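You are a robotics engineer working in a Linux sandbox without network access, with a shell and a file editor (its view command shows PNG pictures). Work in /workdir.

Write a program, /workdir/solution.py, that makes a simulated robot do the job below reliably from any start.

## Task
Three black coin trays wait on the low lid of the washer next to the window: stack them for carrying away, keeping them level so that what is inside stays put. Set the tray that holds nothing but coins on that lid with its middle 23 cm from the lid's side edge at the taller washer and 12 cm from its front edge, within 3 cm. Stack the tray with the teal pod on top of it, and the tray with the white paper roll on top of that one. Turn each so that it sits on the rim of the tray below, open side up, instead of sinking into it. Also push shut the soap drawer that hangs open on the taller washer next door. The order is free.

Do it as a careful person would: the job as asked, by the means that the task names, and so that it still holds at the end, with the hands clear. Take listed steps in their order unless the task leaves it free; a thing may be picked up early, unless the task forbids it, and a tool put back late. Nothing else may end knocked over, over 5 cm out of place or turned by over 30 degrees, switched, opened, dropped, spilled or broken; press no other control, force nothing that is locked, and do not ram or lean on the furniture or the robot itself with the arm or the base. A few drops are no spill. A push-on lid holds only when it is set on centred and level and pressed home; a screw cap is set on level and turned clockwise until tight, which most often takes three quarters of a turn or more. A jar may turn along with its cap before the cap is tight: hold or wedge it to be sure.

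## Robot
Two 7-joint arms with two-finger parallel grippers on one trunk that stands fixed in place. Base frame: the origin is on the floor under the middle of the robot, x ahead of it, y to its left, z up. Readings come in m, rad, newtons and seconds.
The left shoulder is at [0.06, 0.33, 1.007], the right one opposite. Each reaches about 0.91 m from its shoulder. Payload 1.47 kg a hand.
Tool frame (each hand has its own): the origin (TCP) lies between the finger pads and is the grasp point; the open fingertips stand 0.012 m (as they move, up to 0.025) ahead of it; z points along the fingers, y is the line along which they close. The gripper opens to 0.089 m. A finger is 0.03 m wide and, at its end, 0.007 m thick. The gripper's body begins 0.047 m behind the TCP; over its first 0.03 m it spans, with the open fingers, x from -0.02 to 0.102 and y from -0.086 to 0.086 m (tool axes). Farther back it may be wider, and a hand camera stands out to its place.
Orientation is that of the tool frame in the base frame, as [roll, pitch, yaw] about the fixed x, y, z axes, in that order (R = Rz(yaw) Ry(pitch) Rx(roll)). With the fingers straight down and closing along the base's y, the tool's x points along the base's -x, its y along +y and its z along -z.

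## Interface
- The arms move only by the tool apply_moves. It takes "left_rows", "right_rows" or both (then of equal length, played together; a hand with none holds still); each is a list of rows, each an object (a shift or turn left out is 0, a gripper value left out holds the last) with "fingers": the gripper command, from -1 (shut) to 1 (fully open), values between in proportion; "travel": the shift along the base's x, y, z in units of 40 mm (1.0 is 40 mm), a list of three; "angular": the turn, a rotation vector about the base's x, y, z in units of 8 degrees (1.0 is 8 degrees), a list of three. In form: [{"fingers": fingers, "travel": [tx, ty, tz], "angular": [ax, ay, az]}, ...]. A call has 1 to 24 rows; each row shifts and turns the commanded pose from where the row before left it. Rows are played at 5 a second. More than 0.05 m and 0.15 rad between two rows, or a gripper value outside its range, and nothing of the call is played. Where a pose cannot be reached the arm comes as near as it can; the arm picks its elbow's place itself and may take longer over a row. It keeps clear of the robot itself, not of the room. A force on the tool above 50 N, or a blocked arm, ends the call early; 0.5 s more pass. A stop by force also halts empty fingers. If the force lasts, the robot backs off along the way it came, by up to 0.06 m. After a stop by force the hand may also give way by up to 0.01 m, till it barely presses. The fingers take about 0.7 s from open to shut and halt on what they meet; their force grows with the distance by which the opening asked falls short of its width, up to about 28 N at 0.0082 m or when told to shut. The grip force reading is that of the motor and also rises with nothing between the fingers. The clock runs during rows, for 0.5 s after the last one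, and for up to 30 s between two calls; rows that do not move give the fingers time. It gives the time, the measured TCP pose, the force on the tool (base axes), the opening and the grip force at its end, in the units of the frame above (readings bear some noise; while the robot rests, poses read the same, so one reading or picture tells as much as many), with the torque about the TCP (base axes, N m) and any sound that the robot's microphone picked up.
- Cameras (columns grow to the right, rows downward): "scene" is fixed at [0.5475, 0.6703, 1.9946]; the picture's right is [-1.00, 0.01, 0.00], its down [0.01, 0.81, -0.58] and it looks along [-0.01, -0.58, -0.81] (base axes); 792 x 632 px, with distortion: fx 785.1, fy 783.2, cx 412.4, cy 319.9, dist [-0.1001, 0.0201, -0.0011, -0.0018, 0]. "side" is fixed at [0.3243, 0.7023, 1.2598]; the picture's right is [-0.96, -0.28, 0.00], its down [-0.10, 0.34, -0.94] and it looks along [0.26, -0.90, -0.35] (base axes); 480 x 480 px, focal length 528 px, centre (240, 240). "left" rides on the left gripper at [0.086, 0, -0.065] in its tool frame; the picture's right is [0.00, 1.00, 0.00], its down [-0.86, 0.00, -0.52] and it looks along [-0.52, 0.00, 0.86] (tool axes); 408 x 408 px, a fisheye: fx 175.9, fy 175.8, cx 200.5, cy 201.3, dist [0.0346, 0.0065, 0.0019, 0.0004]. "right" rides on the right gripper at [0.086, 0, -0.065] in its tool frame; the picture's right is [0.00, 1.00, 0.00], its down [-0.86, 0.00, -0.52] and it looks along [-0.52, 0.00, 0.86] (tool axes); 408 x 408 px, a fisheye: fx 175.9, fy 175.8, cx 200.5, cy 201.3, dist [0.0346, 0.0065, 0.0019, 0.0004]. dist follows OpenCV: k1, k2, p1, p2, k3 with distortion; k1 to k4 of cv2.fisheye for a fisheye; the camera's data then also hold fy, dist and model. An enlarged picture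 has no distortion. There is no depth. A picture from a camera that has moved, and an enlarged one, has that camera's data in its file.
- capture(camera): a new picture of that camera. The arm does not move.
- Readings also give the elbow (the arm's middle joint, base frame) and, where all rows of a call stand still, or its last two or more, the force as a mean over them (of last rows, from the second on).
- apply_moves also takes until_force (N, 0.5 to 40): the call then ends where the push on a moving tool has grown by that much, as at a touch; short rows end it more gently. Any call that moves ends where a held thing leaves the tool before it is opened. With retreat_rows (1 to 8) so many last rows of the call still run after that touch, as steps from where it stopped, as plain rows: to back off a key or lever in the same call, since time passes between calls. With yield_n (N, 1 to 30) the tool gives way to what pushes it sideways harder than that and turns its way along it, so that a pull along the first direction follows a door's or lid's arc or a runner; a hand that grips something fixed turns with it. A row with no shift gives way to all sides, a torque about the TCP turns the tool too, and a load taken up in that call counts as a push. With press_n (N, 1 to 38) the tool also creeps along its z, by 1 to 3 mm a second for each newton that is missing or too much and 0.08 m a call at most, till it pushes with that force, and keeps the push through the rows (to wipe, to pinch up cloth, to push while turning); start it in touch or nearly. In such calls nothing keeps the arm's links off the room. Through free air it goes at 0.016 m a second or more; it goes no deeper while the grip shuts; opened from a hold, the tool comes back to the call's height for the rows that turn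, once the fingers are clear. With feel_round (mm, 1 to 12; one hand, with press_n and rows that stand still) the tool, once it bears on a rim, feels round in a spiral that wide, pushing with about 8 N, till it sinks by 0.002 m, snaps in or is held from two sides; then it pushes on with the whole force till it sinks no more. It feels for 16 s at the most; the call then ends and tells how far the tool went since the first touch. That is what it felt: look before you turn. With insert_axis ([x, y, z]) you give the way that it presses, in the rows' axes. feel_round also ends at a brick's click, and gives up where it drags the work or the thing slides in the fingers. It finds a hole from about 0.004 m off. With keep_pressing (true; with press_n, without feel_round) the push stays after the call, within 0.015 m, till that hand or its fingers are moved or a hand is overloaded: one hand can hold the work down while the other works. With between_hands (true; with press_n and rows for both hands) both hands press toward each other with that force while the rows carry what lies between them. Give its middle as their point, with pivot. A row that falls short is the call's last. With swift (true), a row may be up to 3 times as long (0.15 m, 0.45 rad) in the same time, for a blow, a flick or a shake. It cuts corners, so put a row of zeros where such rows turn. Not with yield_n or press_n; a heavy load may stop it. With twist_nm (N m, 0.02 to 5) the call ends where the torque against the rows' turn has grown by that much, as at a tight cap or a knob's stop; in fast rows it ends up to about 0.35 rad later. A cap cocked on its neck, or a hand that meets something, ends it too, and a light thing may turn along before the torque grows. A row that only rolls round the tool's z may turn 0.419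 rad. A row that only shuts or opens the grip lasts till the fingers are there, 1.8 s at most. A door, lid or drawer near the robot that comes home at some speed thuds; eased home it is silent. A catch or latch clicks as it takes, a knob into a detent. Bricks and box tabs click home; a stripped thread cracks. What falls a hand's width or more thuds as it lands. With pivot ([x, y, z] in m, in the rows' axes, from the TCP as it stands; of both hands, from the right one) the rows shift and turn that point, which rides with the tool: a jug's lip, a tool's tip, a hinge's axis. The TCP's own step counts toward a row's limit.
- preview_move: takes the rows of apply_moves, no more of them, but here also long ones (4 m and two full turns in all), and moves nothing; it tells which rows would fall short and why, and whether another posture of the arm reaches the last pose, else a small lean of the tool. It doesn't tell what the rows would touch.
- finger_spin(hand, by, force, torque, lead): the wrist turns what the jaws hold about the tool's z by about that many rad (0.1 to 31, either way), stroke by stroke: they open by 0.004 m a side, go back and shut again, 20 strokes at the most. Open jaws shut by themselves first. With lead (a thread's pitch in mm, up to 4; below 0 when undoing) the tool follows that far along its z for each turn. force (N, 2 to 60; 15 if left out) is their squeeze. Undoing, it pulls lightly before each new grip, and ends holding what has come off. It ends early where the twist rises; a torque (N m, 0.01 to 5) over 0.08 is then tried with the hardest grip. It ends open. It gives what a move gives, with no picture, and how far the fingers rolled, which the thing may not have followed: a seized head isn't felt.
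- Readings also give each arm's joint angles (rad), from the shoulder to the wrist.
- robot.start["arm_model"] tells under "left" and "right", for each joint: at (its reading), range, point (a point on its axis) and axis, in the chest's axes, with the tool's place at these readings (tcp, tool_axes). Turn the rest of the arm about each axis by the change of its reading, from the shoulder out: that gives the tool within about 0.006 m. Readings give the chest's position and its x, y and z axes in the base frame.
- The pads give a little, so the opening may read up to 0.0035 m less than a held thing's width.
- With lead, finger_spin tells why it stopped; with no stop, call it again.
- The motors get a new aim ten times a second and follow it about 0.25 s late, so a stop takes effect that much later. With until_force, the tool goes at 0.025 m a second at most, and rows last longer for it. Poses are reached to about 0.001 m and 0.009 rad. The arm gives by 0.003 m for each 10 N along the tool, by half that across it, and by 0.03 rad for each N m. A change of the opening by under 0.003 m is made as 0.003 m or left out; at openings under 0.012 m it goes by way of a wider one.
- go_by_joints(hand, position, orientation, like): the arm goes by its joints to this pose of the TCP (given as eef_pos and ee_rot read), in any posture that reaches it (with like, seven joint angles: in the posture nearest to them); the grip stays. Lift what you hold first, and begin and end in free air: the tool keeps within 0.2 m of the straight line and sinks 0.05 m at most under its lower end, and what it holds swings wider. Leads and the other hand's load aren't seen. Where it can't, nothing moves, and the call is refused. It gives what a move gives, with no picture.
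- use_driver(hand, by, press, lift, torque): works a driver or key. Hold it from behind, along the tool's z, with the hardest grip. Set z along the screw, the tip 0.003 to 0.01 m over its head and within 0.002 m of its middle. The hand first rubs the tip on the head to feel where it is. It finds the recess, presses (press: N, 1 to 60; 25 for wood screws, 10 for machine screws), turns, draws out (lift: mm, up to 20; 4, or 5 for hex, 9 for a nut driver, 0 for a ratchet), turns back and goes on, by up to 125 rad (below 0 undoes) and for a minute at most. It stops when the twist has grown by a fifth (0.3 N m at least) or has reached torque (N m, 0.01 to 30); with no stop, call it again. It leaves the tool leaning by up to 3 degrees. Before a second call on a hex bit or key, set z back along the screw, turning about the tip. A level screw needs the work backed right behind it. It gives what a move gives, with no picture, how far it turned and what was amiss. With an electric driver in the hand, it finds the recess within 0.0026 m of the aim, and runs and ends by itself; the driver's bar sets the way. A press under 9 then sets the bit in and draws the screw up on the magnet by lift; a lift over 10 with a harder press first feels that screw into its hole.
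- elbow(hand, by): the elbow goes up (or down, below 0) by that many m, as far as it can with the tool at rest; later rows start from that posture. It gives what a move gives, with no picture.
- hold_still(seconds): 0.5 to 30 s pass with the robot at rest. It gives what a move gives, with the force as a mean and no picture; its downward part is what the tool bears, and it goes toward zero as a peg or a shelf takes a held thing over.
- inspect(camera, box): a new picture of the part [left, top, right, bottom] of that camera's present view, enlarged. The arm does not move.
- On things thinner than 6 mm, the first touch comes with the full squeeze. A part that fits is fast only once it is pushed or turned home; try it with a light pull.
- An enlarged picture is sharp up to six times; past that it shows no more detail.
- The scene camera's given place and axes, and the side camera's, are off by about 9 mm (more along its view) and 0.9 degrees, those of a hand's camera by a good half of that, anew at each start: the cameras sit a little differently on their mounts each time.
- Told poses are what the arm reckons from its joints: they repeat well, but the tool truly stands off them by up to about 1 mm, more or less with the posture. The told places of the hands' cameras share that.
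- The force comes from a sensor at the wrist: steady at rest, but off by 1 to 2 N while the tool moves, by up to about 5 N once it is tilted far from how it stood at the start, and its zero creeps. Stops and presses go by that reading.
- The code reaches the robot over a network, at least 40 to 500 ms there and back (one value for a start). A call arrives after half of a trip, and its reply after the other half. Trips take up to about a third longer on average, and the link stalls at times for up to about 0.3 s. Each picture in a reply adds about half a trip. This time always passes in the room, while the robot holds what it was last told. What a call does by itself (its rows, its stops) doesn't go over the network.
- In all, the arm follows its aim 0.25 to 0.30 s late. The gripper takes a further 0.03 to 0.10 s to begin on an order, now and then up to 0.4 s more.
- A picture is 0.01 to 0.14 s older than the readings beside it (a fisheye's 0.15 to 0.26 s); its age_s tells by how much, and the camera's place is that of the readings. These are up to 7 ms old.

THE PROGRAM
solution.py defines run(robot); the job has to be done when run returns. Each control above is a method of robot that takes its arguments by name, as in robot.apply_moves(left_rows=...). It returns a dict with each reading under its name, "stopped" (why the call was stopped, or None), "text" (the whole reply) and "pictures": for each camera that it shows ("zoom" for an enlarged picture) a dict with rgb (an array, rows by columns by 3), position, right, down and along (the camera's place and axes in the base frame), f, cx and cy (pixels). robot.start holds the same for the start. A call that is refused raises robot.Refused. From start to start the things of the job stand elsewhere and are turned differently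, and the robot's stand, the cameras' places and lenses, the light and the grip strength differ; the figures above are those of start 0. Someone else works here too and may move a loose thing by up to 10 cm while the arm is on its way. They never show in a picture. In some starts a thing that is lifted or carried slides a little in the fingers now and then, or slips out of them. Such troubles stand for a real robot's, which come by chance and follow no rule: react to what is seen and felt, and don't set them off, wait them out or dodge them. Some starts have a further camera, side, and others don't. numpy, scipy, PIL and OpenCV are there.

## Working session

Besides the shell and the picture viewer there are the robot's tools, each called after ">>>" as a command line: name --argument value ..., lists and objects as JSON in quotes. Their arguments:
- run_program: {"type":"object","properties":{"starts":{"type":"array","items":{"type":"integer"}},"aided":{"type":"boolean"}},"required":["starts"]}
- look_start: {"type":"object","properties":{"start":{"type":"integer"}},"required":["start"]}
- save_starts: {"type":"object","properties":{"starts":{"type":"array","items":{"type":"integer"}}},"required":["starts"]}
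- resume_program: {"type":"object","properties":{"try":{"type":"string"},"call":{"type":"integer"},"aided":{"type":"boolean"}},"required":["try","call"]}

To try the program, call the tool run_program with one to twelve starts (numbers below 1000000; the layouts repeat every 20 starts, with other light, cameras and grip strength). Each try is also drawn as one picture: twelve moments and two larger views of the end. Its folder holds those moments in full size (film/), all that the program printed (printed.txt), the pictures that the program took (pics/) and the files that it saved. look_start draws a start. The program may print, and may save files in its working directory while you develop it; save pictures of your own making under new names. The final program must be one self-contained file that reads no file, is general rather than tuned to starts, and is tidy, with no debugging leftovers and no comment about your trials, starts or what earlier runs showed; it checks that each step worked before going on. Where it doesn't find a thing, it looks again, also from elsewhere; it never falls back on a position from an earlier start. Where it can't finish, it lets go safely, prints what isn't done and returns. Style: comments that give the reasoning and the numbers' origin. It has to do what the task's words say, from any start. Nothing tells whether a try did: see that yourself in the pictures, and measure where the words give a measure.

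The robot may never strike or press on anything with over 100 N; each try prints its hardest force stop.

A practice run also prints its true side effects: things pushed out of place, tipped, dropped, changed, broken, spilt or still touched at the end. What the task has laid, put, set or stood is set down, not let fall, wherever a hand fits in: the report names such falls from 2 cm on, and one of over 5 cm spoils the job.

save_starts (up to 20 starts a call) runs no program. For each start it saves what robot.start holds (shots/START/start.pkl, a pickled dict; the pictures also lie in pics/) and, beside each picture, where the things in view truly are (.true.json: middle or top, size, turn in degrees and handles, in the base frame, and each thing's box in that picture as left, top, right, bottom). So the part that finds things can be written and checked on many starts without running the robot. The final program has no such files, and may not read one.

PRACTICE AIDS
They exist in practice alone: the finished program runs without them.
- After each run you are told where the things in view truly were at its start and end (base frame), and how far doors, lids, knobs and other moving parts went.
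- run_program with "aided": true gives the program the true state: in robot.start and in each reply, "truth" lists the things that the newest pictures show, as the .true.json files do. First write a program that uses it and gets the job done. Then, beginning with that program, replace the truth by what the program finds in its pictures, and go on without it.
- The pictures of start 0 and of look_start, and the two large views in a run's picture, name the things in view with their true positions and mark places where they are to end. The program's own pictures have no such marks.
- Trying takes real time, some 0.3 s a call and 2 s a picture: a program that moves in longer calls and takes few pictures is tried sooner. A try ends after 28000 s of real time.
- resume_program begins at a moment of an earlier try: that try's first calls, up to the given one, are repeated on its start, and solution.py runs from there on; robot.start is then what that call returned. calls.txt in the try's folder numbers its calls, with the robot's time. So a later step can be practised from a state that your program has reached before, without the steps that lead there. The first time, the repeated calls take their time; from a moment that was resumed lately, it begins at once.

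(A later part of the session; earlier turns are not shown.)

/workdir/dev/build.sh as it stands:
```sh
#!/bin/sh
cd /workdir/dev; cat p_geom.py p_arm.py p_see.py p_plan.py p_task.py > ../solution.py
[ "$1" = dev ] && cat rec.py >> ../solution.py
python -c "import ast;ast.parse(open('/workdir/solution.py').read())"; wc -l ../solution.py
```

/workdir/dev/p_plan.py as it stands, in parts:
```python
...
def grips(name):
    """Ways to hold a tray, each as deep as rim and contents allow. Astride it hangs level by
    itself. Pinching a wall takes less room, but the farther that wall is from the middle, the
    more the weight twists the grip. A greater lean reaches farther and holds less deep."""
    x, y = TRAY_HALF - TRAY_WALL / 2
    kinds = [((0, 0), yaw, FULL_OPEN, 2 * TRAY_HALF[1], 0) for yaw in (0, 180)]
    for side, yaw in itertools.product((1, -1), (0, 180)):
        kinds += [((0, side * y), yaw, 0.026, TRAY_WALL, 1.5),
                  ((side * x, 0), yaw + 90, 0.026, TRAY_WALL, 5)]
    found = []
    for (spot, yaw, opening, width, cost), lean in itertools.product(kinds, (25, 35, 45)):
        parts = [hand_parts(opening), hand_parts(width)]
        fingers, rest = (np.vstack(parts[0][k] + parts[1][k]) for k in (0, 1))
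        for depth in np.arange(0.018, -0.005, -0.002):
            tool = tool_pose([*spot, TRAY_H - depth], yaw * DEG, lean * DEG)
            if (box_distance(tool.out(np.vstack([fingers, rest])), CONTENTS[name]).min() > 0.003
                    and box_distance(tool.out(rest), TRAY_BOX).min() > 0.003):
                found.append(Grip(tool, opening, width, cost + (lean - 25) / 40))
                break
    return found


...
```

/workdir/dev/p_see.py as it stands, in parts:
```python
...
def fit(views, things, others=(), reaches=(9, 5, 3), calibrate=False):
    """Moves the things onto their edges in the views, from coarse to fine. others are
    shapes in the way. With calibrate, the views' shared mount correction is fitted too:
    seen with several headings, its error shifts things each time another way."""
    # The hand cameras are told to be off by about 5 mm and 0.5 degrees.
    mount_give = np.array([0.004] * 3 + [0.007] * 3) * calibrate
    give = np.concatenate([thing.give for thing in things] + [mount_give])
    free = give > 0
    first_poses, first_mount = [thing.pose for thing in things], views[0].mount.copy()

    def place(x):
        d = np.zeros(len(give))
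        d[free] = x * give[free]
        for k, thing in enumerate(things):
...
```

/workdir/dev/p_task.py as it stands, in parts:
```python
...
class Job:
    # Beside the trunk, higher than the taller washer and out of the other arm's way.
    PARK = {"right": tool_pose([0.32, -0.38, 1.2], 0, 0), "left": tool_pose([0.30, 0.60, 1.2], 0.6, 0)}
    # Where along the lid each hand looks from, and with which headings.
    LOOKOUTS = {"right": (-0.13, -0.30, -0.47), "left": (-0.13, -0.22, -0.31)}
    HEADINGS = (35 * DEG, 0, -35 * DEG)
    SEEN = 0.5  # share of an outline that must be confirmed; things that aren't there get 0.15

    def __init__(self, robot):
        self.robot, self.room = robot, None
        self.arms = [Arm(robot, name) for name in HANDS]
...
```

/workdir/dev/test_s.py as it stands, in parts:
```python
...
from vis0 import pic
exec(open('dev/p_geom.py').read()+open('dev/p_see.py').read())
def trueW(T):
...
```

>>> run_program --starts '[100,119]' --aided true

```text
start 100: the program ran to its end; ended at 154 s after 86 calls; force stops 0; side effects: none; picture: runs/008_start100/film.png
truly, at the start (base frame, m): washer 1 coin tray middle [0.718, 0.009, 0.933], turned -90.0 degrees; washer 4 lid top [0.74, -0.211, 0.905], turned -90.0 degrees; washer 2 coin tray middle [0.73, -0.22, 0.933], turned -90.0 degrees; washer 3 coin tray middle [0.73, -0.37, 0.933], turned -90.0 degrees; washer 3 soap drawer middle [0.556, 0.207, 0.794], slid to 0.1 (shut 0.0, open 0.15); washer 3 stop key middle [0.607, 0.335, 0.934], slid to -0.0 (shut 0.0, open 0.003); dollar coin middle [0.676, 0.024, 0.91], turned -108.0 degrees; washer 3 start key middle [0.607, 0.385, 0.934], slid to -0.0 (shut 0.0, open 0.003); quarter middle [0.676, -0.006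, 0.91], turned -108.0 degrees; quarter middle [0.704, 0.025, 0.91], turned 62.0 degrees; quarter middle [0.704, -0.007, 0.91], turned 57.0 degrees
truly, at the end (base frame, m): washer 1 coin tray middle [0.719, -0.1, 0.933], turned -90.0 degrees; washer 4 lid top [0.74, -0.211, 0.905], turned -90.0 degrees; washer 2 coin tray middle [0.717, -0.102, 0.989], turned 0.0 degrees; washer 3 coin tray middle [0.72, -0.099, 1.045], turned -91.0 degrees; washer 3 soap drawer middle [0.656, 0.207, 0.794], slid to -0.0 (shut 0.0, open 0.15); washer 3 hot key middle [0.611, 0.612, 0.959], slid to -0.0 (shut 0.0, open 0.003); washer 3 warm key middle [0.611, 0.578, 0.959], slid to -0.0 (shut 0.0, open 0.003); washer 3 cold key middle [0.611, 0.544, 0.959], slid to -0.0 (shut 0.0, open 0.003); washer 3 normal key middle [0.606, 0.612, 0.927], slid to -0.0 (shut 0.0, open 0.003); washer 3 gentle key middle [0.606, 0.578, 0.927], slid to -0.0 (shut 0.0, open 0.003); washer 3 quick key middle [0.606, 0.544, 0.927], slid to -0.0 (shut 0.0, open 0.003); sliding window middle [0.214, -0.72, 1.423], slid to 0.0 (shut 0.0, open 0.55); washer 3 rinse key middle [0.606, 0.51, 0.927], slid to -0.0 (shut 0.0, open 0.003)
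truly, parts that move: washer 3 soap drawer slides from 0 (shut) to 150 (open) mm: 100 at the start, 0 to 100 on the way, -0 at the end; washer 3 stop key slides from 0 (shut) to 3 (open) mm: -0 at the start, -0 to -0 on the way, -0 at the end; washer 3 start key slides from 0 (shut) to 3 (open) mm: -0 at the start, -0 to -0 on the way, -0 at the end; washer 3 hot key slides from 0 (shut) to 3 (open) mm: -0 at the start, -0 to -0 on the way, -0 at the end; washer 3 warm key slides from 0 (shut) to 3 (open) mm: -0 at the start, -0 to -0 on the way, -0 at the end; washer 3 cold key slides from 0 (shut) to 3 (open) mm: -0 at the start, -0 to -0 on the way, -0 at the end; washer 3 normal key slides from 0 (shut) to 3 (open) mm: -0 at the start, -0 to -0 on the way, -0 at the end; washer 3 gentle key slides from 0 (shut) to 3 (open) mm: -0 at the start, -0 to -0 on the way, -0 at the end
Done.

start 119: the program ran to its end; ended at 180 s after 93 calls; force stops 0; side effects: none; picture: runs/008_start119/film.png
truly, at the start (base frame, m): washer 1 coin tray middle [0.749, 0.174, 0.933], turned -90.0 degrees; washer 4 lid top [0.74, -0.111, 0.905], turned -90.0 degrees; washer 2 coin tray middle [0.73, -0.12, 0.933], turned -90.0 degrees; washer 3 coin tray middle [0.73, -0.27, 0.933], turned -90.0 degrees; washer 3 soap drawer middle [0.556, 0.307, 0.794], slid to 0.1 (shut 0.0, open 0.15); washer 3 stop key middle [0.607, 0.435, 0.934], slid to -0.0 (shut 0.0, open 0.003)
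truly, at the end (base frame, m): washer 1 coin tray middle [0.72, 0.001, 0.933], turned -90.0 degrees; washer 4 lid top [0.74, -0.111, 0.905], turned -90.0 degrees; washer 2 coin tray middle [0.717, 0.004, 0.989], turned 1.0 degrees; washer 3 coin tray middle [0.722, 0.006, 1.045], turned -89.0 degrees; washer 3 soap drawer middle [0.656, 0.307, 0.794], slid to -0.0 (shut 0.0, open 0.15); sliding window middle [0.214, -0.62, 1.423], slid to 0.0 (shut 0.0, open 0.55)
truly, parts that move: washer 3 soap drawer slides from 0 (shut) to 150 (open) mm: 100 at the start, -0 to 100 on the way, -0 at the end; washer 3 stop key slides from 0 (shut) to 3 (open) mm: -0 at the start, -0 to -0 on the way, -0 at the end; washer 3 cold key slides from 0 (shut) to 3 (open) mm: -0 at the start, -0 to -0 on the way, -0 at the end; washer 3 warm key slides from 0 (shut) to 3 (open) mm: -0 at the start, -0 to -0 on the way, -0 at the end; washer 3 hot key slides from 0 (shut) to 3 (open) mm: -0 at the start, -0 to -0 on the way, -0 at the end; washer 3 rinse key slides from 0 (shut) to 3 (open) mm: -0 at the start, -0 to -0 on the way, -0 at the end; washer 3 quick key slides from 0 (shut) to 3 (open) mm: -0 at the start, -0 to -0 on the way, -0 at the end; washer 3 gentle key slides from 0 (shut) to 3 (open) mm: -0 at the start, -0 to -0 on the way, -0 at the end
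Done.
```

```bash
cd /workdir; cut -c1-230 runs/008_start119/log.txt
```

```text
  #1 t4 l n16 f W[0.3488 0.1787 1.1903] F[0.2, 0.0, 0.2] w0.0887  
  #2 t9 l n21 f W[0.2997 0.6    1.1994] F[0.2, 0.1, 0.2] w0.0887  
  #3 t13 r n16 f W[ 0.3059 -0.0943  1.2475] F[-0.1, 0.0, -0.1] w0.0887  
  #4 t16 r n16 f W[ 0.3198 -0.3808  1.1994] F[0.0, -0.1, 0.2] w0.0887  
  #5 t20 r n12 f W[-0.0192 -0.4689  1.1405] F[0.3, -0.1, -0.1] w0.0887  
  PIC 01_look_over_lid
  #7 t23 r n9 f W[-0.0196 -0.3002  1.1399] F[0.0, -0.1, -0.3] w0.0887  
  PIC 02_look_over_lid
  #9 t26 r n9 f W[-0.0207 -0.1301  1.1403] F[-0.1, -0.1, -0.1] w0.0887  
  PIC 03_look_over_lid
    support Pane 0.98
washer True Werr [-1.7  2.8  0. ] 0.3 [ 1.8  1.  15.2  4.  -3.8 -1.6]
    support Tray 0.19
    support Tray 0.06
    support Tray 0.04
    support Tray 0.08
    support Tray 0.09
    support Tray 0.3
    support Tray 0.18
    support Tray 0.09
    support Tray 0.18
    support Tray 0.19
    support Tray 0.88
    support Tray 0.89
    support Tray 0.73
TRAYS True Werr [-2.6 -1.4  0. ] -0.4 [ 5.6  2.8 16.5  6.8 -4.   9.5] ['pod err [-1.9 -2.8  0. ] -0.3 tilt 0.0/0', 'coins err [ 0.8 -4.6  0. ] -0.7 tilt 0.0/0', 'roll err [-3.3 -2.3  0. ] -0.1 tilt 0.0/0'] [([0.132, -0.35, 0.905],
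  #11 t29 r n3 f W[-0.019  -0.1185  1.1402] F[0.0, -0.2, -0.2] w0.0  
  #12 t32 r n10 f W[-0.2097 -0.0501  0.9994] F[-0.1, 0.0, 0.0] w0.0  
  preview every row is in reach
  #14 t34 r n9 f W[-0.2095  0.06    0.8141] F[-0.1, -0.3, -0.1] w0.0  
  #15 t40 r n24 f20 W[-0.1142  0.0609  0.8138] F[-1.4, 0.0, -0.2] w0.0  
  #16 t43 r n13 f20 W[-0.0625  0.0609  0.814 ] F[-1.3, 0.3, -0.2] w0.0  
  #17 t44 r n4 f40 W[-0.0594  0.0614  0.814 ] F[-2.8, 0.5, -0.2] w0.0  
  #18 t46 r n4 f37.29426066025652 W[-0.0575  0.0617  0.8141] F[-6.4, -2.8, 0.9] w0.0  
  #19 t47 r n4 f33.718324173229206 W[-0.0551  0.0617  0.8138] F[-8.3, -4.6, 1.4] w0.0  ['heard: click']
  #20 t49 r n5 f W[-0.0745  0.0593  0.8149] F[-0.4, -0.3, -0.3] w0.0  
  #21 t54 r n24 f3 W[-0.0564  0.0599  0.8146] F[-1.7, 0.3, -0.1] w0.0 stopped in row 22 (right hand): the force on the tool changed by as mu 
  #22 t56 r n8 f W[-0.2099  0.0599  0.8144] F[-0.2, -0.2, -0.3] w0.0  
  #23 t59 r n9 f W[-0.2095 -0.0505  0.9993] F[-0.2, -0.2, -0.2] w0.0  
  #24 t61 r n3 f W[-0.2094 -0.0504  0.9993] F[-0.4, -0.3, -0.5] w0.0887  
DRAWER ok
  #25 t66 r n19 f W[-0.2746 -0.6104  1.1995] F[-0.2, -0.1, -0.1] w0.0887  
  #26 t70 l n18 f W[-0.0193 -0.1297  1.139 ] F[0.1, 0.2, 0.3] w0.0887  
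  PIC 04_look_over_lid
  #28 t73 l n9 f W[-0.0202 -0.2202  1.1409] F[0.3, 0.2, 0.1] w0.0887  
  PIC 05_look_over_lid
  #30 t75 l n9 f W[-0.0199 -0.3099  1.1392] F[0.1, 0.4, 0.2] w0.0887  
  PIC 06_look_over_lid
    support Pane 1.0
washer True Werr [-1.4  2.7  0. ] 0.3 [ -1.2   6.9   5.1 -10.5   9.    0.9]
    support Tray 0.86
    support Tray 0.84
    support Tray 0.7
TRAYS True Werr [-1.4  2.3  0. ] 0.2 [ -1.9   6.9   4.8 -11.2  11.3   4.2] ['pod err [-0.7  1.3  0. ] 0.3 tilt 0.0/0', 'coins err [-0.7  0.2  0. ] -0.3 tilt 0.0/0', 'roll err [-0.5  1.5  0. ] 0.2 tilt 0.0/0'] [([0.13, -0.35, 0.905
  preview every row is in reach
MOVE coins left [  0. -36.  48.] h0 l25 -> [ 0.12  -0.23   0.905] 0 cost 4.4
  #33 t78 l n3 f W[-0.022  -0.312   1.1393] F[0.2, 0.3, 0.3] w0.0255  
  #34 t81 l n11 f W[ 0.1305 -0.0937  1.0131] F[-0.2, 0.3, 0.0] w0.0255  
  PIC 07_grasp
    support Tray 0.7
STANDS True coins err [-0.6  0.6  0. ] -0.6 tilt 0.0/0
  #36 t83 l n5 f W[ 0.1499 -0.0935  0.998 ] F[0.3, 0.1, 0.1] w0.0255  
  #37 t86 l n9 f6 W[ 0.15   -0.0936  0.9531] F[0.2, 0.4, 0.2] w0.0255  
  PIC 08_grasp
    support Tray 0.67
STANDS True coins err [-0.5  0.4  0. ] 0.2 tilt 0.0/0
  #39 t88 l n3 f W[ 0.1501 -0.0937  0.9525] F[0.4, 0.2, 0.7] w0.0031  
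  #40 t89 l n5 f W[ 0.1496 -0.0935  0.9747] F[-0.2, 0.1, -1.1] w0.0031  
  PIC 09_check_hold
    support Tray 0.53
HELD ('coins err [-1.6 -0.6  1.5] 0.7 tilt 0.4/0', array([0.0022, 0.0096]))
  #42 t93 l n13 f W[ 0.1202 -0.2654  0.9723] F[0.1, 0.1, -0.9] w0.0031  
  PIC 10_check_hold
    support Tray 0.97
HELD ('coins err [-1.4  1.4 -0.2] 0.4 tilt 0.8/0', array([0.0023, 0.0154]))
  #44 t95 l n5 f6 W[ 0.1199 -0.2671  0.9635] F[-0.3, 0.2, -0.8] w0.0031  
  #45 t98 l n17 f3 W[ 0.1197 -0.2664  0.9534] F[-0.2, 0.0, -0.3] w0.0027 stopped in row 15 (left hand): the force on the tool changed by as muc 
  #46 t100 l n3 f W[ 0.1195 -0.2671  0.9533] F[0.2, 0.2, 0.2] w0.0258  
  #47 t101 l n5 f W[ 0.1199 -0.2668  0.9982] F[0.2, 0.1, 0.1] w0.0258  
  #48 t103 l n5 f W[ 0.0996 -0.2667  1.0129] F[0.2, -0.1, 0.1] w0.0258  
  PIC 11_carry
    support Tray 0.98
STANDS True coins err [-1.   0.8  0. ] 0.2 tilt 0.0/0
  #50 t109 l n23 f W[-0.2962  0.3707  1.201 ] F[-0.1, 0.3, 0.1] w0.0258  
  preview every row is in reach
MOVE pod right [ 0. 36. 60.] h0 l35 -> [ 0.12  -0.229  0.961] 90 cost 2.1
  #52 t111 r n3 f W[-0.2799 -0.6098  1.1995] F[-0.1, -0.1, 0.2] w0.0255  
  #53 t115 r n17 f W[ 0.1099 -0.3132  1.0239] F[0.0, -0.4, -0.2] w0.0255  
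  PIC 12_grasp
    support Tray 0.68
STANDS True pod err [-1.6 -2.6  0. ] -0.6 tilt 0.0/0
  #55 t116 r n5 f W[ 0.1304 -0.3167  1.0109] F[-0.1, -0.2, -0.1] w0.0255  
  #56 t120 r n9 f6 W[ 0.1295 -0.3184  0.9649] F[0.1, -0.2, -0.1] w0.0255  
  PIC 13_grasp
    support Tray 0.9
STANDS True pod err [-1.6 -2.2  0. ] -0.3 tilt 0.0/0
  #58 t121 r n3 f W[ 0.1295 -0.3184  0.9651] F[-0.3, -0.4, -0.2] w0.0027  
  #59 t124 r n9 f W[ 0.1301 -0.3183  1.0421] F[0.0, -0.2, -1.4] w0.0027  
  PIC 14_check_hold
    support Tray 1.0
HELD ('pod err [-2.4 -2.1 -0.2] -0.1 tilt 0.7/0', array([0.0029, 0.0125]))
    support Tray 0.9
STANDS True coins err [-0.9 -2.5  0. ] -0.5 tilt 0.0/0
  #61 t128 r n20 f W[ 0.0805 -0.2301  1.0458] F[-0.5, 0.0, -1.2] w0.0027  
  PIC 15_check_hold
    support Tray 1.0
HELD ('pod err [-2.1 -1.9  1. ] -0.8 tilt 1.3/1', array([0.0018, 0.0193]))
  #63 t130 r n5 f6 W[ 0.0819 -0.2283  1.0352] F[-0.2, -0.2, -1.4] w0.0027  
  #64 t134 r n17 f3 W[ 0.0812 -0.2285  1.026 ] F[-0.2, 0.1, 0.4] w0.0027 stopped in row 13 (right hand): the force on the tool changed by as mu 
  #65 t135 r n3 f W[ 0.0818 -0.2276  1.0257] F[-0.4, -0.1, 0.0] w0.0258  
  #66 t137 r n5 f W[ 0.0822 -0.2282  1.0706] F[-0.4, 0.0, -0.4] w0.0258  
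  #67 t138 r n5 f W[ 0.0837 -0.2493  1.0812] F[-0.4, 0.2, -0.5] w0.0258  
  PIC 16_carry
    support Tray 0.96
STANDS True pod err [-1.6 -2.8  0. ] -0.6 tilt 0.0/0
  preview every row is in reach
MOVE roll right [ 0.  0. 38.] h0 l25 -> [ 0.121 -0.229  1.017] 0 cost 0.0
  #70 t141 r n3 f W[ 0.0839 -0.2496  1.0809] F[-0.4, -0.1, -0.1] w0.0884  
  #71 t144 r n16 f W[ 0.11   -0.4994  1.0034] F[0.1, -0.2, -0.2] w0.0884  
  PIC 17_grasp
    support Tray 1.0
STANDS True roll err [-1.7 -2.8  0. ] -0.4 tilt 0.0/0
  #73 t146 r n5 f W[ 0.1285 -0.5037  0.9873] F[-0.3, -0.2, -0.2] w0.0884  
  #74 t149 r n8 f6 W[ 0.1286 -0.504   0.9429] F[-0.1, -0.1, -0.1] w0.0884  
  PIC 18_grasp
    support Tray 0.79
STANDS True roll err [-1.6 -2.9  0. ] -0.3 tilt 0.0/0
  #76 t151 r n3 f W[ 0.1288 -0.5038  0.9435] F[-0.1, 0.0, 0.2] w0.0762  
  #77 t154 r n13 f W[ 0.1286 -0.5039  1.0769] F[0.1, -0.1, -2.2] w0.0762  
  PIC 19_check_hold
    support Tray 1.0
HELD ('roll err [-1.6 -3.5  0.5] 0.1 tilt 0.4/0', array([0.0028, 0.0091]))
    support Tray None
STANDS None pod err [-1.6 -2.8  0. ] -0.6 tilt 0.0/0
  #79 t159 r n18 f W[ 0.1199 -0.2266  1.0772] F[-0.2, -0.4, -2.3] w0.0762  
  PIC 20_check_hold
    support Tray 1.0
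HELD ('roll err [-0.9 -3.  -0.4] -0.6 tilt 0.5/0', array([0.0007, 0.0064]))
  #81 t160 r n5 f6 W[ 0.1218 -0.2259  1.0655] F[0.3, -0.2, -2.0] w0.0762  
  #82 t164 r n17 f3 W[ 0.1218 -0.2253  1.0559] F[-0.2, -0.4, 0.1] w0.0762 stopped in row 14 (right hand): the force on the tool changed by as mu 
  #83 t165 r n3 f W[ 0.1217 -0.2265  1.056 ] F[-0.1, -0.2, -0.1] w0.0887  
  #84 t167 r n5 f W[ 0.1204 -0.2282  1.1001] F[0.0, -0.3, 0.0] w0.0887  
  #85 t169 r n5 f W[ 0.1017 -0.2265  1.116 ] F[0.2, -0.4, -0.1] w0.0887  
  PIC 21_carry
    support Tray 0.97
STANDS True roll err [-1.5 -2.4  0. ] -1.1 tilt 0.0/0
  #87 t172 r n9 f W[-0.019  -0.13    1.1393] F[-0.1, -0.3, -0.2] w0.0887  
  PIC 22_look_over_lid
  #89 t174 r n9 f W[-0.0203 -0.3001  1.1401] F[0.3, -0.4, -0.3] w0.0887  
  PIC 23_look_over_lid
  #91 t177 r n9 f W[-0.02   -0.4705  1.1403] F[0.3, -0.3, -0.1] w0.0887  
  PIC 24_look_over_lid
    support Tray 0.56
TRAYS True Werr [-1.4  2.3  0. ] 0.2 [ 5.6  2.8 16.5  6.8 -4.   9.5] ['roll err [-2.1 -3.2  0. ] -0.6 tilt 0.0/0', 'pod err [-2.4 -2.3  0. ] -0.1 tilt 0.0/0', 'coins err [-1.3 -3.3  0. ] 0.0 tilt 0.0/0'] [([0.121, -0.228, 1.017], 
  #93 t180 r n12 f W[-0.2792 -0.6096  1.1992] F[-0.1, -0.2, 0.1] w0.0887  
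```

View /workdir/runs/008_start119/film.png

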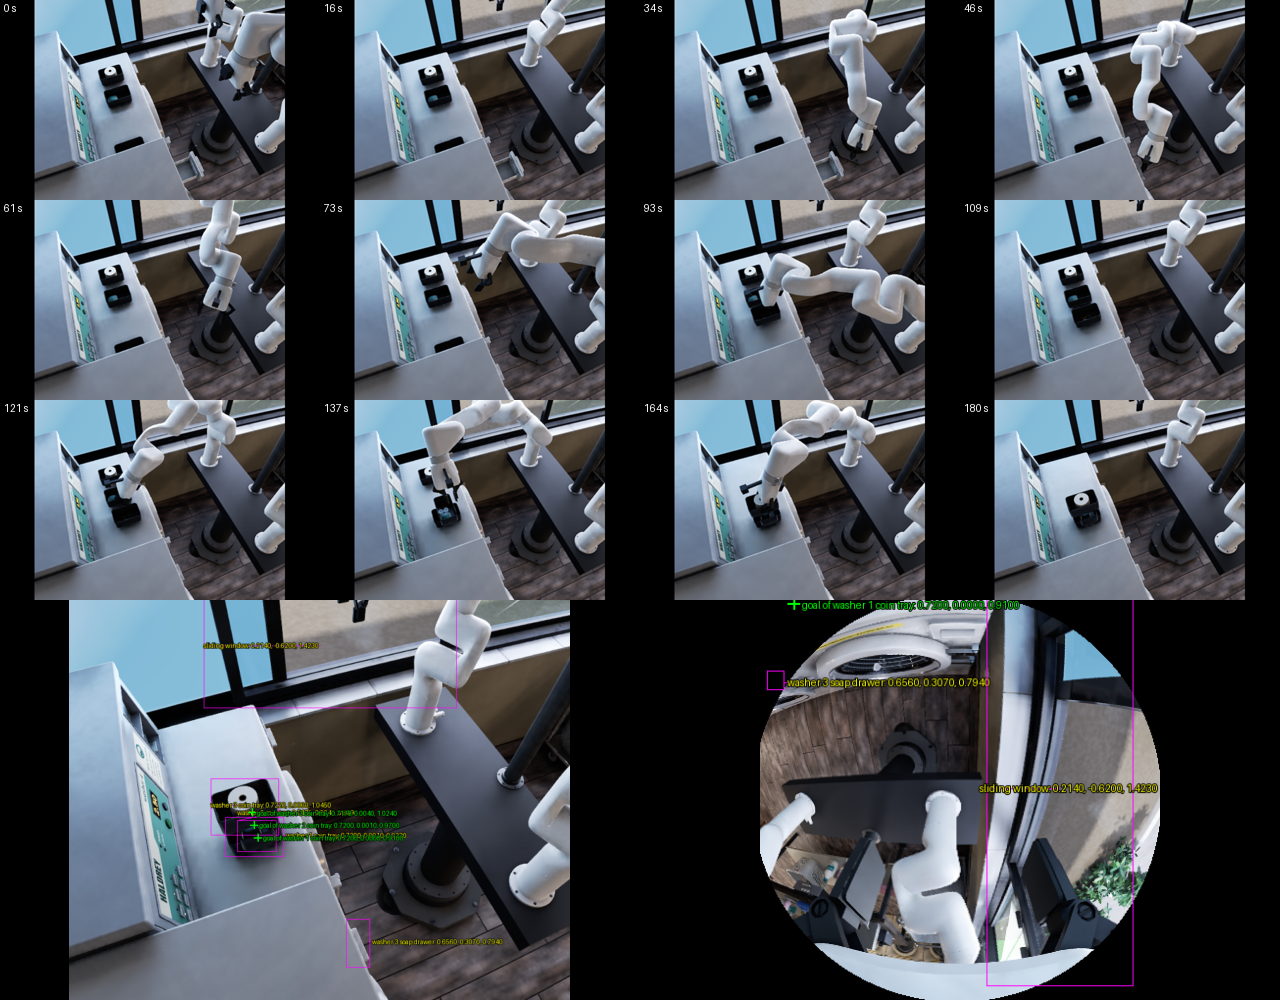

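```bash
cd /workdir; python - <<'E'
def sub(f,a,b):
    s=open(f).read(); assert a in s,a; open(f,'w').write(s.replace(a,b))
sub('dev/p_see.py',"""    # The hand cameras are told to be off by about 5 mm and 0.5 degrees.
    mount_give = np.array([0.004] * 3 + [0.007] * 3) * calibrate""","""    # The hand cameras are told to be off by about 5 mm, more along the view, and 0.5 degrees.
    mount_give = np.array([0.004, 0.004, 0.010, 0.007, 0.007, 0.007]) * calibrate""")
sub('dev/p_plan.py',"TRAY_WALL, 1.5),","TRAY_WALL, 1),")
sub('dev/p_plan.py',"cost + (lean - 25) / 40))","cost + (lean - 25) / 40 + 100 * (0.018 - depth)))")
sub('dev/p_task.py',"[0.32, -0.38, 1.2]","[0.32, -0.35, 1.2]")
E
python dev/test_p.py | cut -c1-200 | sed -n '5p;8p;21,24p'; dev/build.sh dev
```

```text
0 coins r [ 0.  0. 38.] h0 l25 ->[ 0.12 -0.23] 0 z0.022 | pod r [ 0.  0. 38.] h0 l35 ->[ 0.12 -0.23] 90 z0.078 | roll r [ 0.  0. 38.] h0 l25 ->[ 0.12 -0.23] -0 z0.134 0.5s
3 coins r [  0. -36.  52.] h0 l35 ->[ 0.12 -0.23] -20 z0.022 | pod r [ 0.  0. 38.] h0 l25 ->[ 0.12 -0.23] 70 z0.078 | roll r [ 0.  0. 38.] h0 l35 ->[ 0.12 -0.23] -20 z0.134 0.6s
16 coins r [  0. -36.  52.] h0 l35 ->[ 0.12 -0.23] -20 z0.022 | pod r [ 0.  0. 38.] h0 l25 ->[ 0.12 -0.23] 70 z0.078 | roll r [ 0.  0. 38.] h0 l35 ->[ 0.12 -0.23] -20 z0.134 0.6s
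17 coins r [  0. -36.  54.] h0 l45 ->[ 0.12 -0.23] -20 z0.022 | pod r [ 0.  0. 38.] h0 l25 ->[ 0.12 -0.23] 70 z0.078 | roll r [ 0.  0. 38.] h0 l35 ->[ 0.12 -0.23] -20 z0.134 0.6s
18 coins r [  0. -36.  52.] h0 l35 ->[ 0.12 -0.23] -20 z0.022 | pod r [ 0.  0. 38.] h0 l25 ->[ 0.12 -0.23] 70 z0.078 | roll r [ 0.  0. 38.] h0 l35 ->[ 0.12 -0.23] -20 z0.134 0.6s
19 coins l [  0. -36.  48.] h0 l25 ->[ 0.12 -0.23] -20 z0.022 | pod r [ 0.  0. 38.] h0 l25 ->[ 0.12 -0.23] 70 z0.078 | roll r [ 0.  0. 38.] h0 l35 ->[ 0.12 -0.23] -20 z0.134 0.7s
1129 ../solution.py
```

>>> run_program --starts '[101,102,103,104,105,106,107,108,109,110,112,117]' --aided true

```text
start 101: the program ran to its end; ended at 318 s after 206 calls; force stops 0; side effects: none; picture: runs/009_start101/film.png
truly, at the start (base frame, m): washer 1 coin tray middle [0.691, 0.139, 0.933], turned -90.0 degrees; washer 4 lid top [0.69, -0.161, 0.905], turned -90.0 degrees; washer 2 coin tray middle [0.68, -0.17, 0.933], turned -90.0 degrees; washer 3 coin tray middle [0.68, -0.32, 0.933], turned -90.0 degrees; washer 3 soap drawer middle [0.506, 0.257, 0.794], slid to 0.1 (shut 0.0, open 0.15); dollar coin middle [0.638, -0.154, 0.91], turned 17.0 degrees; quarter middle [0.638, -0.186, 0.91], turned -57.0 degrees; quarter middle [0.666, -0.155, 0.91], turned 172.0 degrees; quarter middle [0.666, -0.185, 0.91], turned -70.0 degrees; washer 3 stop key middle [0.557, 0.385, 0.934], slid to -0.0 (shut 0.0, open 0.003); dollar coin middle [0.638, -0.304, 0.91], turned -5.0 degrees; quarter middle [0.694, -0.154, 0.91], turned 147.0 degrees; dollar coin middle [0.694, -0.186, 0.91], turned -36.0 degrees; detergent pod middle [0.71, -0.17, 0.92], turned -90.0 degrees; quarter middle [0.638,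 -0.336, 0.91], turned 120.0 degrees; ticket roll middle [0.68, -0.32, 0.939], turned -90.0 degrees
truly, at the end (base frame, m): washer 1 coin tray middle [0.692, 0.135, 0.933], turned -91.0 degrees; washer 4 lid top [0.69, -0.161, 0.905], turned -90.0 degrees; washer 2 coin tray middle [0.68, -0.17, 0.933], turned -90.0 degrees; washer 3 coin tray middle [0.68, -0.32, 0.933], turned -90.0 degrees; washer 3 soap drawer middle [0.606, 0.257, 0.794], slid to -0.0 (shut 0.0, open 0.15); washer 3 cold key middle [0.561, 0.594, 0.959], slid to -0.0 (shut 0.0, open 0.003); washer 3 warm key middle [0.561, 0.628, 0.959], slid to -0.0 (shut 0.0, open 0.003); washer 3 hot key middle [0.561, 0.662, 0.959], slid to -0.0 (shut 0.0, open 0.003); washer 3 quick key middle [0.556, 0.594, 0.927], slid to -0.0 (shut 0.0, open 0.003); washer 3 gentle key middle [0.556, 0.628, 0.927], slid to -0.0 (shut 0.0, open 0.003); washer 3 rinse key middle [0.556, 0.56, 0.927], slid to -0.0 (shut 0.0, open 0.003); washer 3 normal key middle [0.556, 0.662, 0.927], slid to -0.0 (shut 0.0, open 0.003); washer 3 start key middle [0.557, 0.435, 0.934], slid to -0.0 (shut 0.0, open 0.003); sliding window middle [0.164, -0.67, 1.423], slid to 0.0 (shut 0.0, open 0.55); washer 3 stop key middle [0.557, 0.385, 0.934], slid to -0.0 (shut 0.0, open 0.003); quarter middle [0.638, -0.336, 0.91], turned 120.0 degrees
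truly, parts that move: washer 3 soap drawer slides from 0 (shut) to 150 (open) mm: 100 at the start, 0 to 100 on the way, -0 at the end; washer 3 stop key slides from 0 (shut) to 3 (open) mm: -0 at the start, -0 to -0 on the way, -0 at the end; washer 3 cold key slides from 0 (shut) to 3 (open) mm: -0 at the start, -0 to -0 on the way, -0 at the end; washer 3 warm key slides from 0 (shut) to 3 (open) mm: -0 at the start, -0 to -0 on the way, -0 at the end; washer 3 hot key slides from 0 (shut) to 3 (open) mm: -0 at the start, -0 to -0 on the way, -0 at the end; washer 3 quick key slides from 0 (shut) to 3 (open) mm: -0 at the start, -0 to -0 on the way, -0 at the end; washer 3 gentle key slides from 0 (shut) to 3 (open) mm: -0 at the start, -0 to -0 on the way, -0 at the end; washer 3 rinse key slides from 0 (shut) to 3 (open) mm: -0 at the start, -0 to -0 on the way, -0 at the end
Looking again: the coins tray is not between the fingers
Looking again: the coins tray slid in the fingers
Looking again: the coins tray is not where it was
Looking again: the coins tray is not between the fingers
Looking again: the coins tray is not between the fingers
Looking again: the coins tray slid in the fingers
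Looking again: the coins tray is not between the fingers
Looking again: the coins tray slid in the fingers
Looking again: the coins tray slid in the fingers
Looking again: the coins tray is not between the fingers
Looking again: the coins tray is not between the fingers
Looking again: the coins tray is not where it was
Gave up stacking the trays: too many moves went wrong.
Not done: stacking the trays

start 102: the program ran to its end; ended at 209 s after 111 calls; force stops 0; side effects: none; picture: runs/009_start102/film.png
truly, at the start (base frame, m): washer 1 coin tray middle [0.679, 0.087, 0.933], turned -90.0 degrees; washer 4 lid top [0.69, -0.161, 0.905], turned -90.0 degrees; washer 2 coin tray middle [0.68, -0.17, 0.933], turned -90.0 degrees; washer 3 coin tray middle [0.68, -0.32, 0.933], turned -90.0 degrees; washer 3 soap drawer middle [0.506, 0.257, 0.794], slid to 0.1 (shut 0.0, open 0.15); washer 3 stop key middle [0.557, 0.385, 0.934], slid to -0.0 (shut 0.0, open 0.003); dollar coin middle [0.637, 0.102, 0.91], turned -108.0 degrees; dollar coin middle [0.638, -0.154, 0.91], turned 17.0 degrees; quarter middle [0.638, -0.186, 0.91], turned -57.0 degrees; quarter middle [0.637, 0.072, 0.91], turned -108.0 degrees; quarter middle [0.665, 0.103, 0.91], turned 62.0 degrees; quarter middle [0.666, -0.155, 0.91], turned 172.0 degrees; quarter middle [0.666, -0.185, 0.91], turned -70.0 degrees; quarter middle [0.665, 0.071, 0.91], turned 57.0 degrees; washer 3 start key middle [0.557, 0.435, 0.934], slid to -0.0 (shut 0.0, open 0.003); dollar coin middle [0.638, -0.304, 0.91], turned -5.0 degrees
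truly, at the end (base frame, m): washer 1 coin tray middle [0.668, -0.049, 0.933], turned -90.0 degrees; washer 4 lid top [0.69, -0.161, 0.905], turned -90.0 degrees; washer 2 coin tray middle [0.666, -0.05, 0.989], turned 0.0 degrees; washer 3 coin tray middle [0.668, -0.049, 1.045], turned -90.0 degrees; washer 3 soap drawer middle [0.606, 0.257, 0.794], slid to -0.0 (shut 0.0, open 0.15); washer 3 cold key middle [0.561, 0.594, 0.959], slid to -0.0 (shut 0.0, open 0.003); washer 3 warm key middle [0.561, 0.628, 0.959], slid to -0.0 (shut 0.0, open 0.003); washer 3 hot key middle [0.561, 0.662, 0.959], slid to -0.0 (shut 0.0, open 0.003); washer 3 quick key middle [0.556, 0.594, 0.927], slid to -0.0 (shut 0.0, open 0.003); washer 3 gentle key middle [0.556, 0.628, 0.927], slid to -0.0 (shut 0.0, open 0.003); washer 3 rinse key middle [0.556, 0.56, 0.927], slid to -0.0 (shut 0.0, open 0.003); washer 3 normal key middle [0.556, 0.662, 0.927], slid to -0.0 (shut 0.0, open 0.003); washer 3 start key middle [0.557, 0.435, 0.934], slid to -0.0 (shut 0.0, open 0.003); sliding window middle [0.164, -0.67, 1.423], slid to 0.0 (shut 0.0, open 0.55); washer 3 stop key middle [0.557, 0.385, 0.934], slid to -0.0 (shut 0.0, open 0.003); washer 3 vault lock middle [0.59, 0.775, 0.93], turned to 0.0 degrees (shut 0.0, open 90.0)
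truly, parts that move: washer 3 soap drawer slides from 0 (shut) to 150 (open) mm: 100 at the start, 0 to 100 on the way, -0 at the end; washer 3 stop key slides from 0 (shut) to 3 (open) mm: -0 at the start, -0 to -0 on the way, -0 at the end; washer 3 start key slides from 0 (shut) to 3 (open) mm: -0 at the start, -0 to -0 on the way, -0 at the end; washer 3 cold key slides from 0 (shut) to 3 (open) mm: -0 at the start, -0 to -0 on the way, -0 at the end; washer 3 warm key slides from 0 (shut) to 3 (open) mm: -0 at the start, -0 to -0 on the way, -0 at the end; washer 3 hot key slides from 0 (shut) to 3 (open) mm: -0 at the start, -0 to -0 on the way, -0 at the end; washer 3 quick key slides from 0 (shut) to 3 (open) mm: -0 at the start, -0 to -0 on the way, -0 at the end; washer 3 gentle key slides from 0 (shut) to 3 (open) mm: -0 at the start, -0 to -0 on the way, -0 at the end
Looking again: the pod tray slid in the fingers
Done.

start 103: the program ran to its end; ended at 165 s after 97 calls; force stops 0; side effects: none; picture: runs/009_start103/film.png
truly, at the start (base frame, m): washer 1 coin tray middle [0.712, 0.154, 0.933], turned -90.0 degrees; washer 4 lid top [0.74, -0.111, 0.905], turned -90.0 degrees; washer 2 coin tray middle [0.73, -0.12, 0.933], turned -90.0 degrees; washer 3 coin tray middle [0.73, -0.27, 0.933], turned -90.0 degrees; washer 3 soap drawer middle [0.556, 0.307, 0.794], slid to 0.1 (shut 0.0, open 0.15)
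truly, at the end (base frame, m): washer 1 coin tray middle [0.718, 0.0, 0.933], turned -110.0 degrees; washer 4 lid top [0.74, -0.111, 0.905], turned -90.0 degrees; washer 2 coin tray middle [0.716, 0.001, 0.989], turned -19.0 degrees; washer 3 coin tray middle [0.718, 0.001, 1.045], turned -109.0 degrees; washer 3 soap drawer middle [0.656, 0.307, 0.794], slid to -0.0 (shut 0.0, open 0.15); sliding window middle [0.214, -0.62, 1.423], slid to 0.0 (shut 0.0, open 0.55); washer 3 cold key middle [0.611, 0.644, 0.959], slid to -0.0 (shut 0.0, open 0.003); washer 3 warm key middle [0.611, 0.678, 0.959], slid to -0.0 (shut 0.0, open 0.003); washer 3 hot key middle [0.611, 0.712, 0.959], slid to -0.0 (shut 0.0, open 0.003); washer 3 rinse key middle [0.606, 0.61, 0.927], slid to -0.0 (shut 0.0, open 0.003); washer 3 quick key middle [0.606, 0.644, 0.927], slid to -0.0 (shut 0.0, open 0.003); washer 3 gentle key middle [0.606, 0.678, 0.927], slid to -0.0 (shut 0.0, open 0.003); washer 3 start key middle [0.607, 0.485, 0.934], slid to -0.0 (shut 0.0, open 0.003); washer 3 normal key middle [0.606, 0.712, 0.927], slid to -0.0 (shut 0.0, open 0.003); washer 3 stop key middle [0.607, 0.435, 0.934], slid to -0.0 (shut 0.0, open 0.003)
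truly, parts that move: washer 3 soap drawer slides from 0 (shut) to 150 (open) mm: 100 at the start, 0 to 100 on the way, -0 at the end; washer 3 cold key slides from 0 (shut) to 3 (open) mm: -0 at the start, -0 to -0 on the way, -0 at the end; washer 3 warm key slides from 0 (shut) to 3 (open) mm: -0 at the start, -0 to -0 on the way, -0 at the end; washer 3 hot key slides from 0 (shut) to 3 (open) mm: -0 at the start, -0 to -0 on the way, -0 at the end; washer 3 rinse key slides from 0 (shut) to 3 (open) mm: -0 at the start, -0 to -0 on the way, -0 at the end; washer 3 quick key slides from 0 (shut) to 3 (open) mm: -0 at the start, -0 to -0 on the way, -0 at the end; washer 3 gentle key slides from 0 (shut) to 3 (open) mm: -0 at the start, -0 to -0 on the way, -0 at the end; washer 3 start key slides from 0 (shut) to 3 (open) mm: -0 at the start, -0 to -0 on the way, -0 at the end
Looking again: the coins tray is not where it was
Done.

start 104: the program ran to its end; ended at 292 s after 137 calls; force stops 0; side effects: none; picture: runs/009_start104/film.png
truly, at the start (base frame, m): washer 1 coin tray middle [0.555, -0.384, 0.933], turned -135.0 degrees; washer 4 lid top [0.41, -0.566, 0.905], turned -135.0 degrees; washer 2 coin tray middle [0.396, -0.566, 0.933], turned -135.0 degrees; washer 3 coin tray middle [0.29, -0.672, 0.933], turned -135.0 degrees; washer 3 soap drawer middle [0.575, -0.14, 0.794], slid to 0.1 (shut 0.0, open 0.15); dollar coin middle [0.378, -0.525, 0.91], turned -28.0 degrees; quarter middle [0.397, -0.545, 0.91], turned 127.0 degrees; detergent pod middle [0.417, -0.587, 0.92], turned -135.0 degrees; quarter middle [0.417, -0.564, 0.91], turned 102.0 degrees; quarter middle [0.355, -0.547, 0.91], turned -102.0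 degrees; quarter middle [0.376, -0.566, 0.91], turned -115.0 degrees; dollar coin middle [0.395, -0.587, 0.91], turned -81.0 degrees; washer 4 start key middle [0.553, -0.645, 0.971], slid to -0.0 (shut 0.0, open 0.003); quarter middle [0.534, -0.385, 0.91], turned 12.0 degrees; quarter middle [0.515, -0.365, 0.91], turned -153.0 degrees; dollar coin middle [0.554, -0.405, 0.91], turned 59.0 degrees
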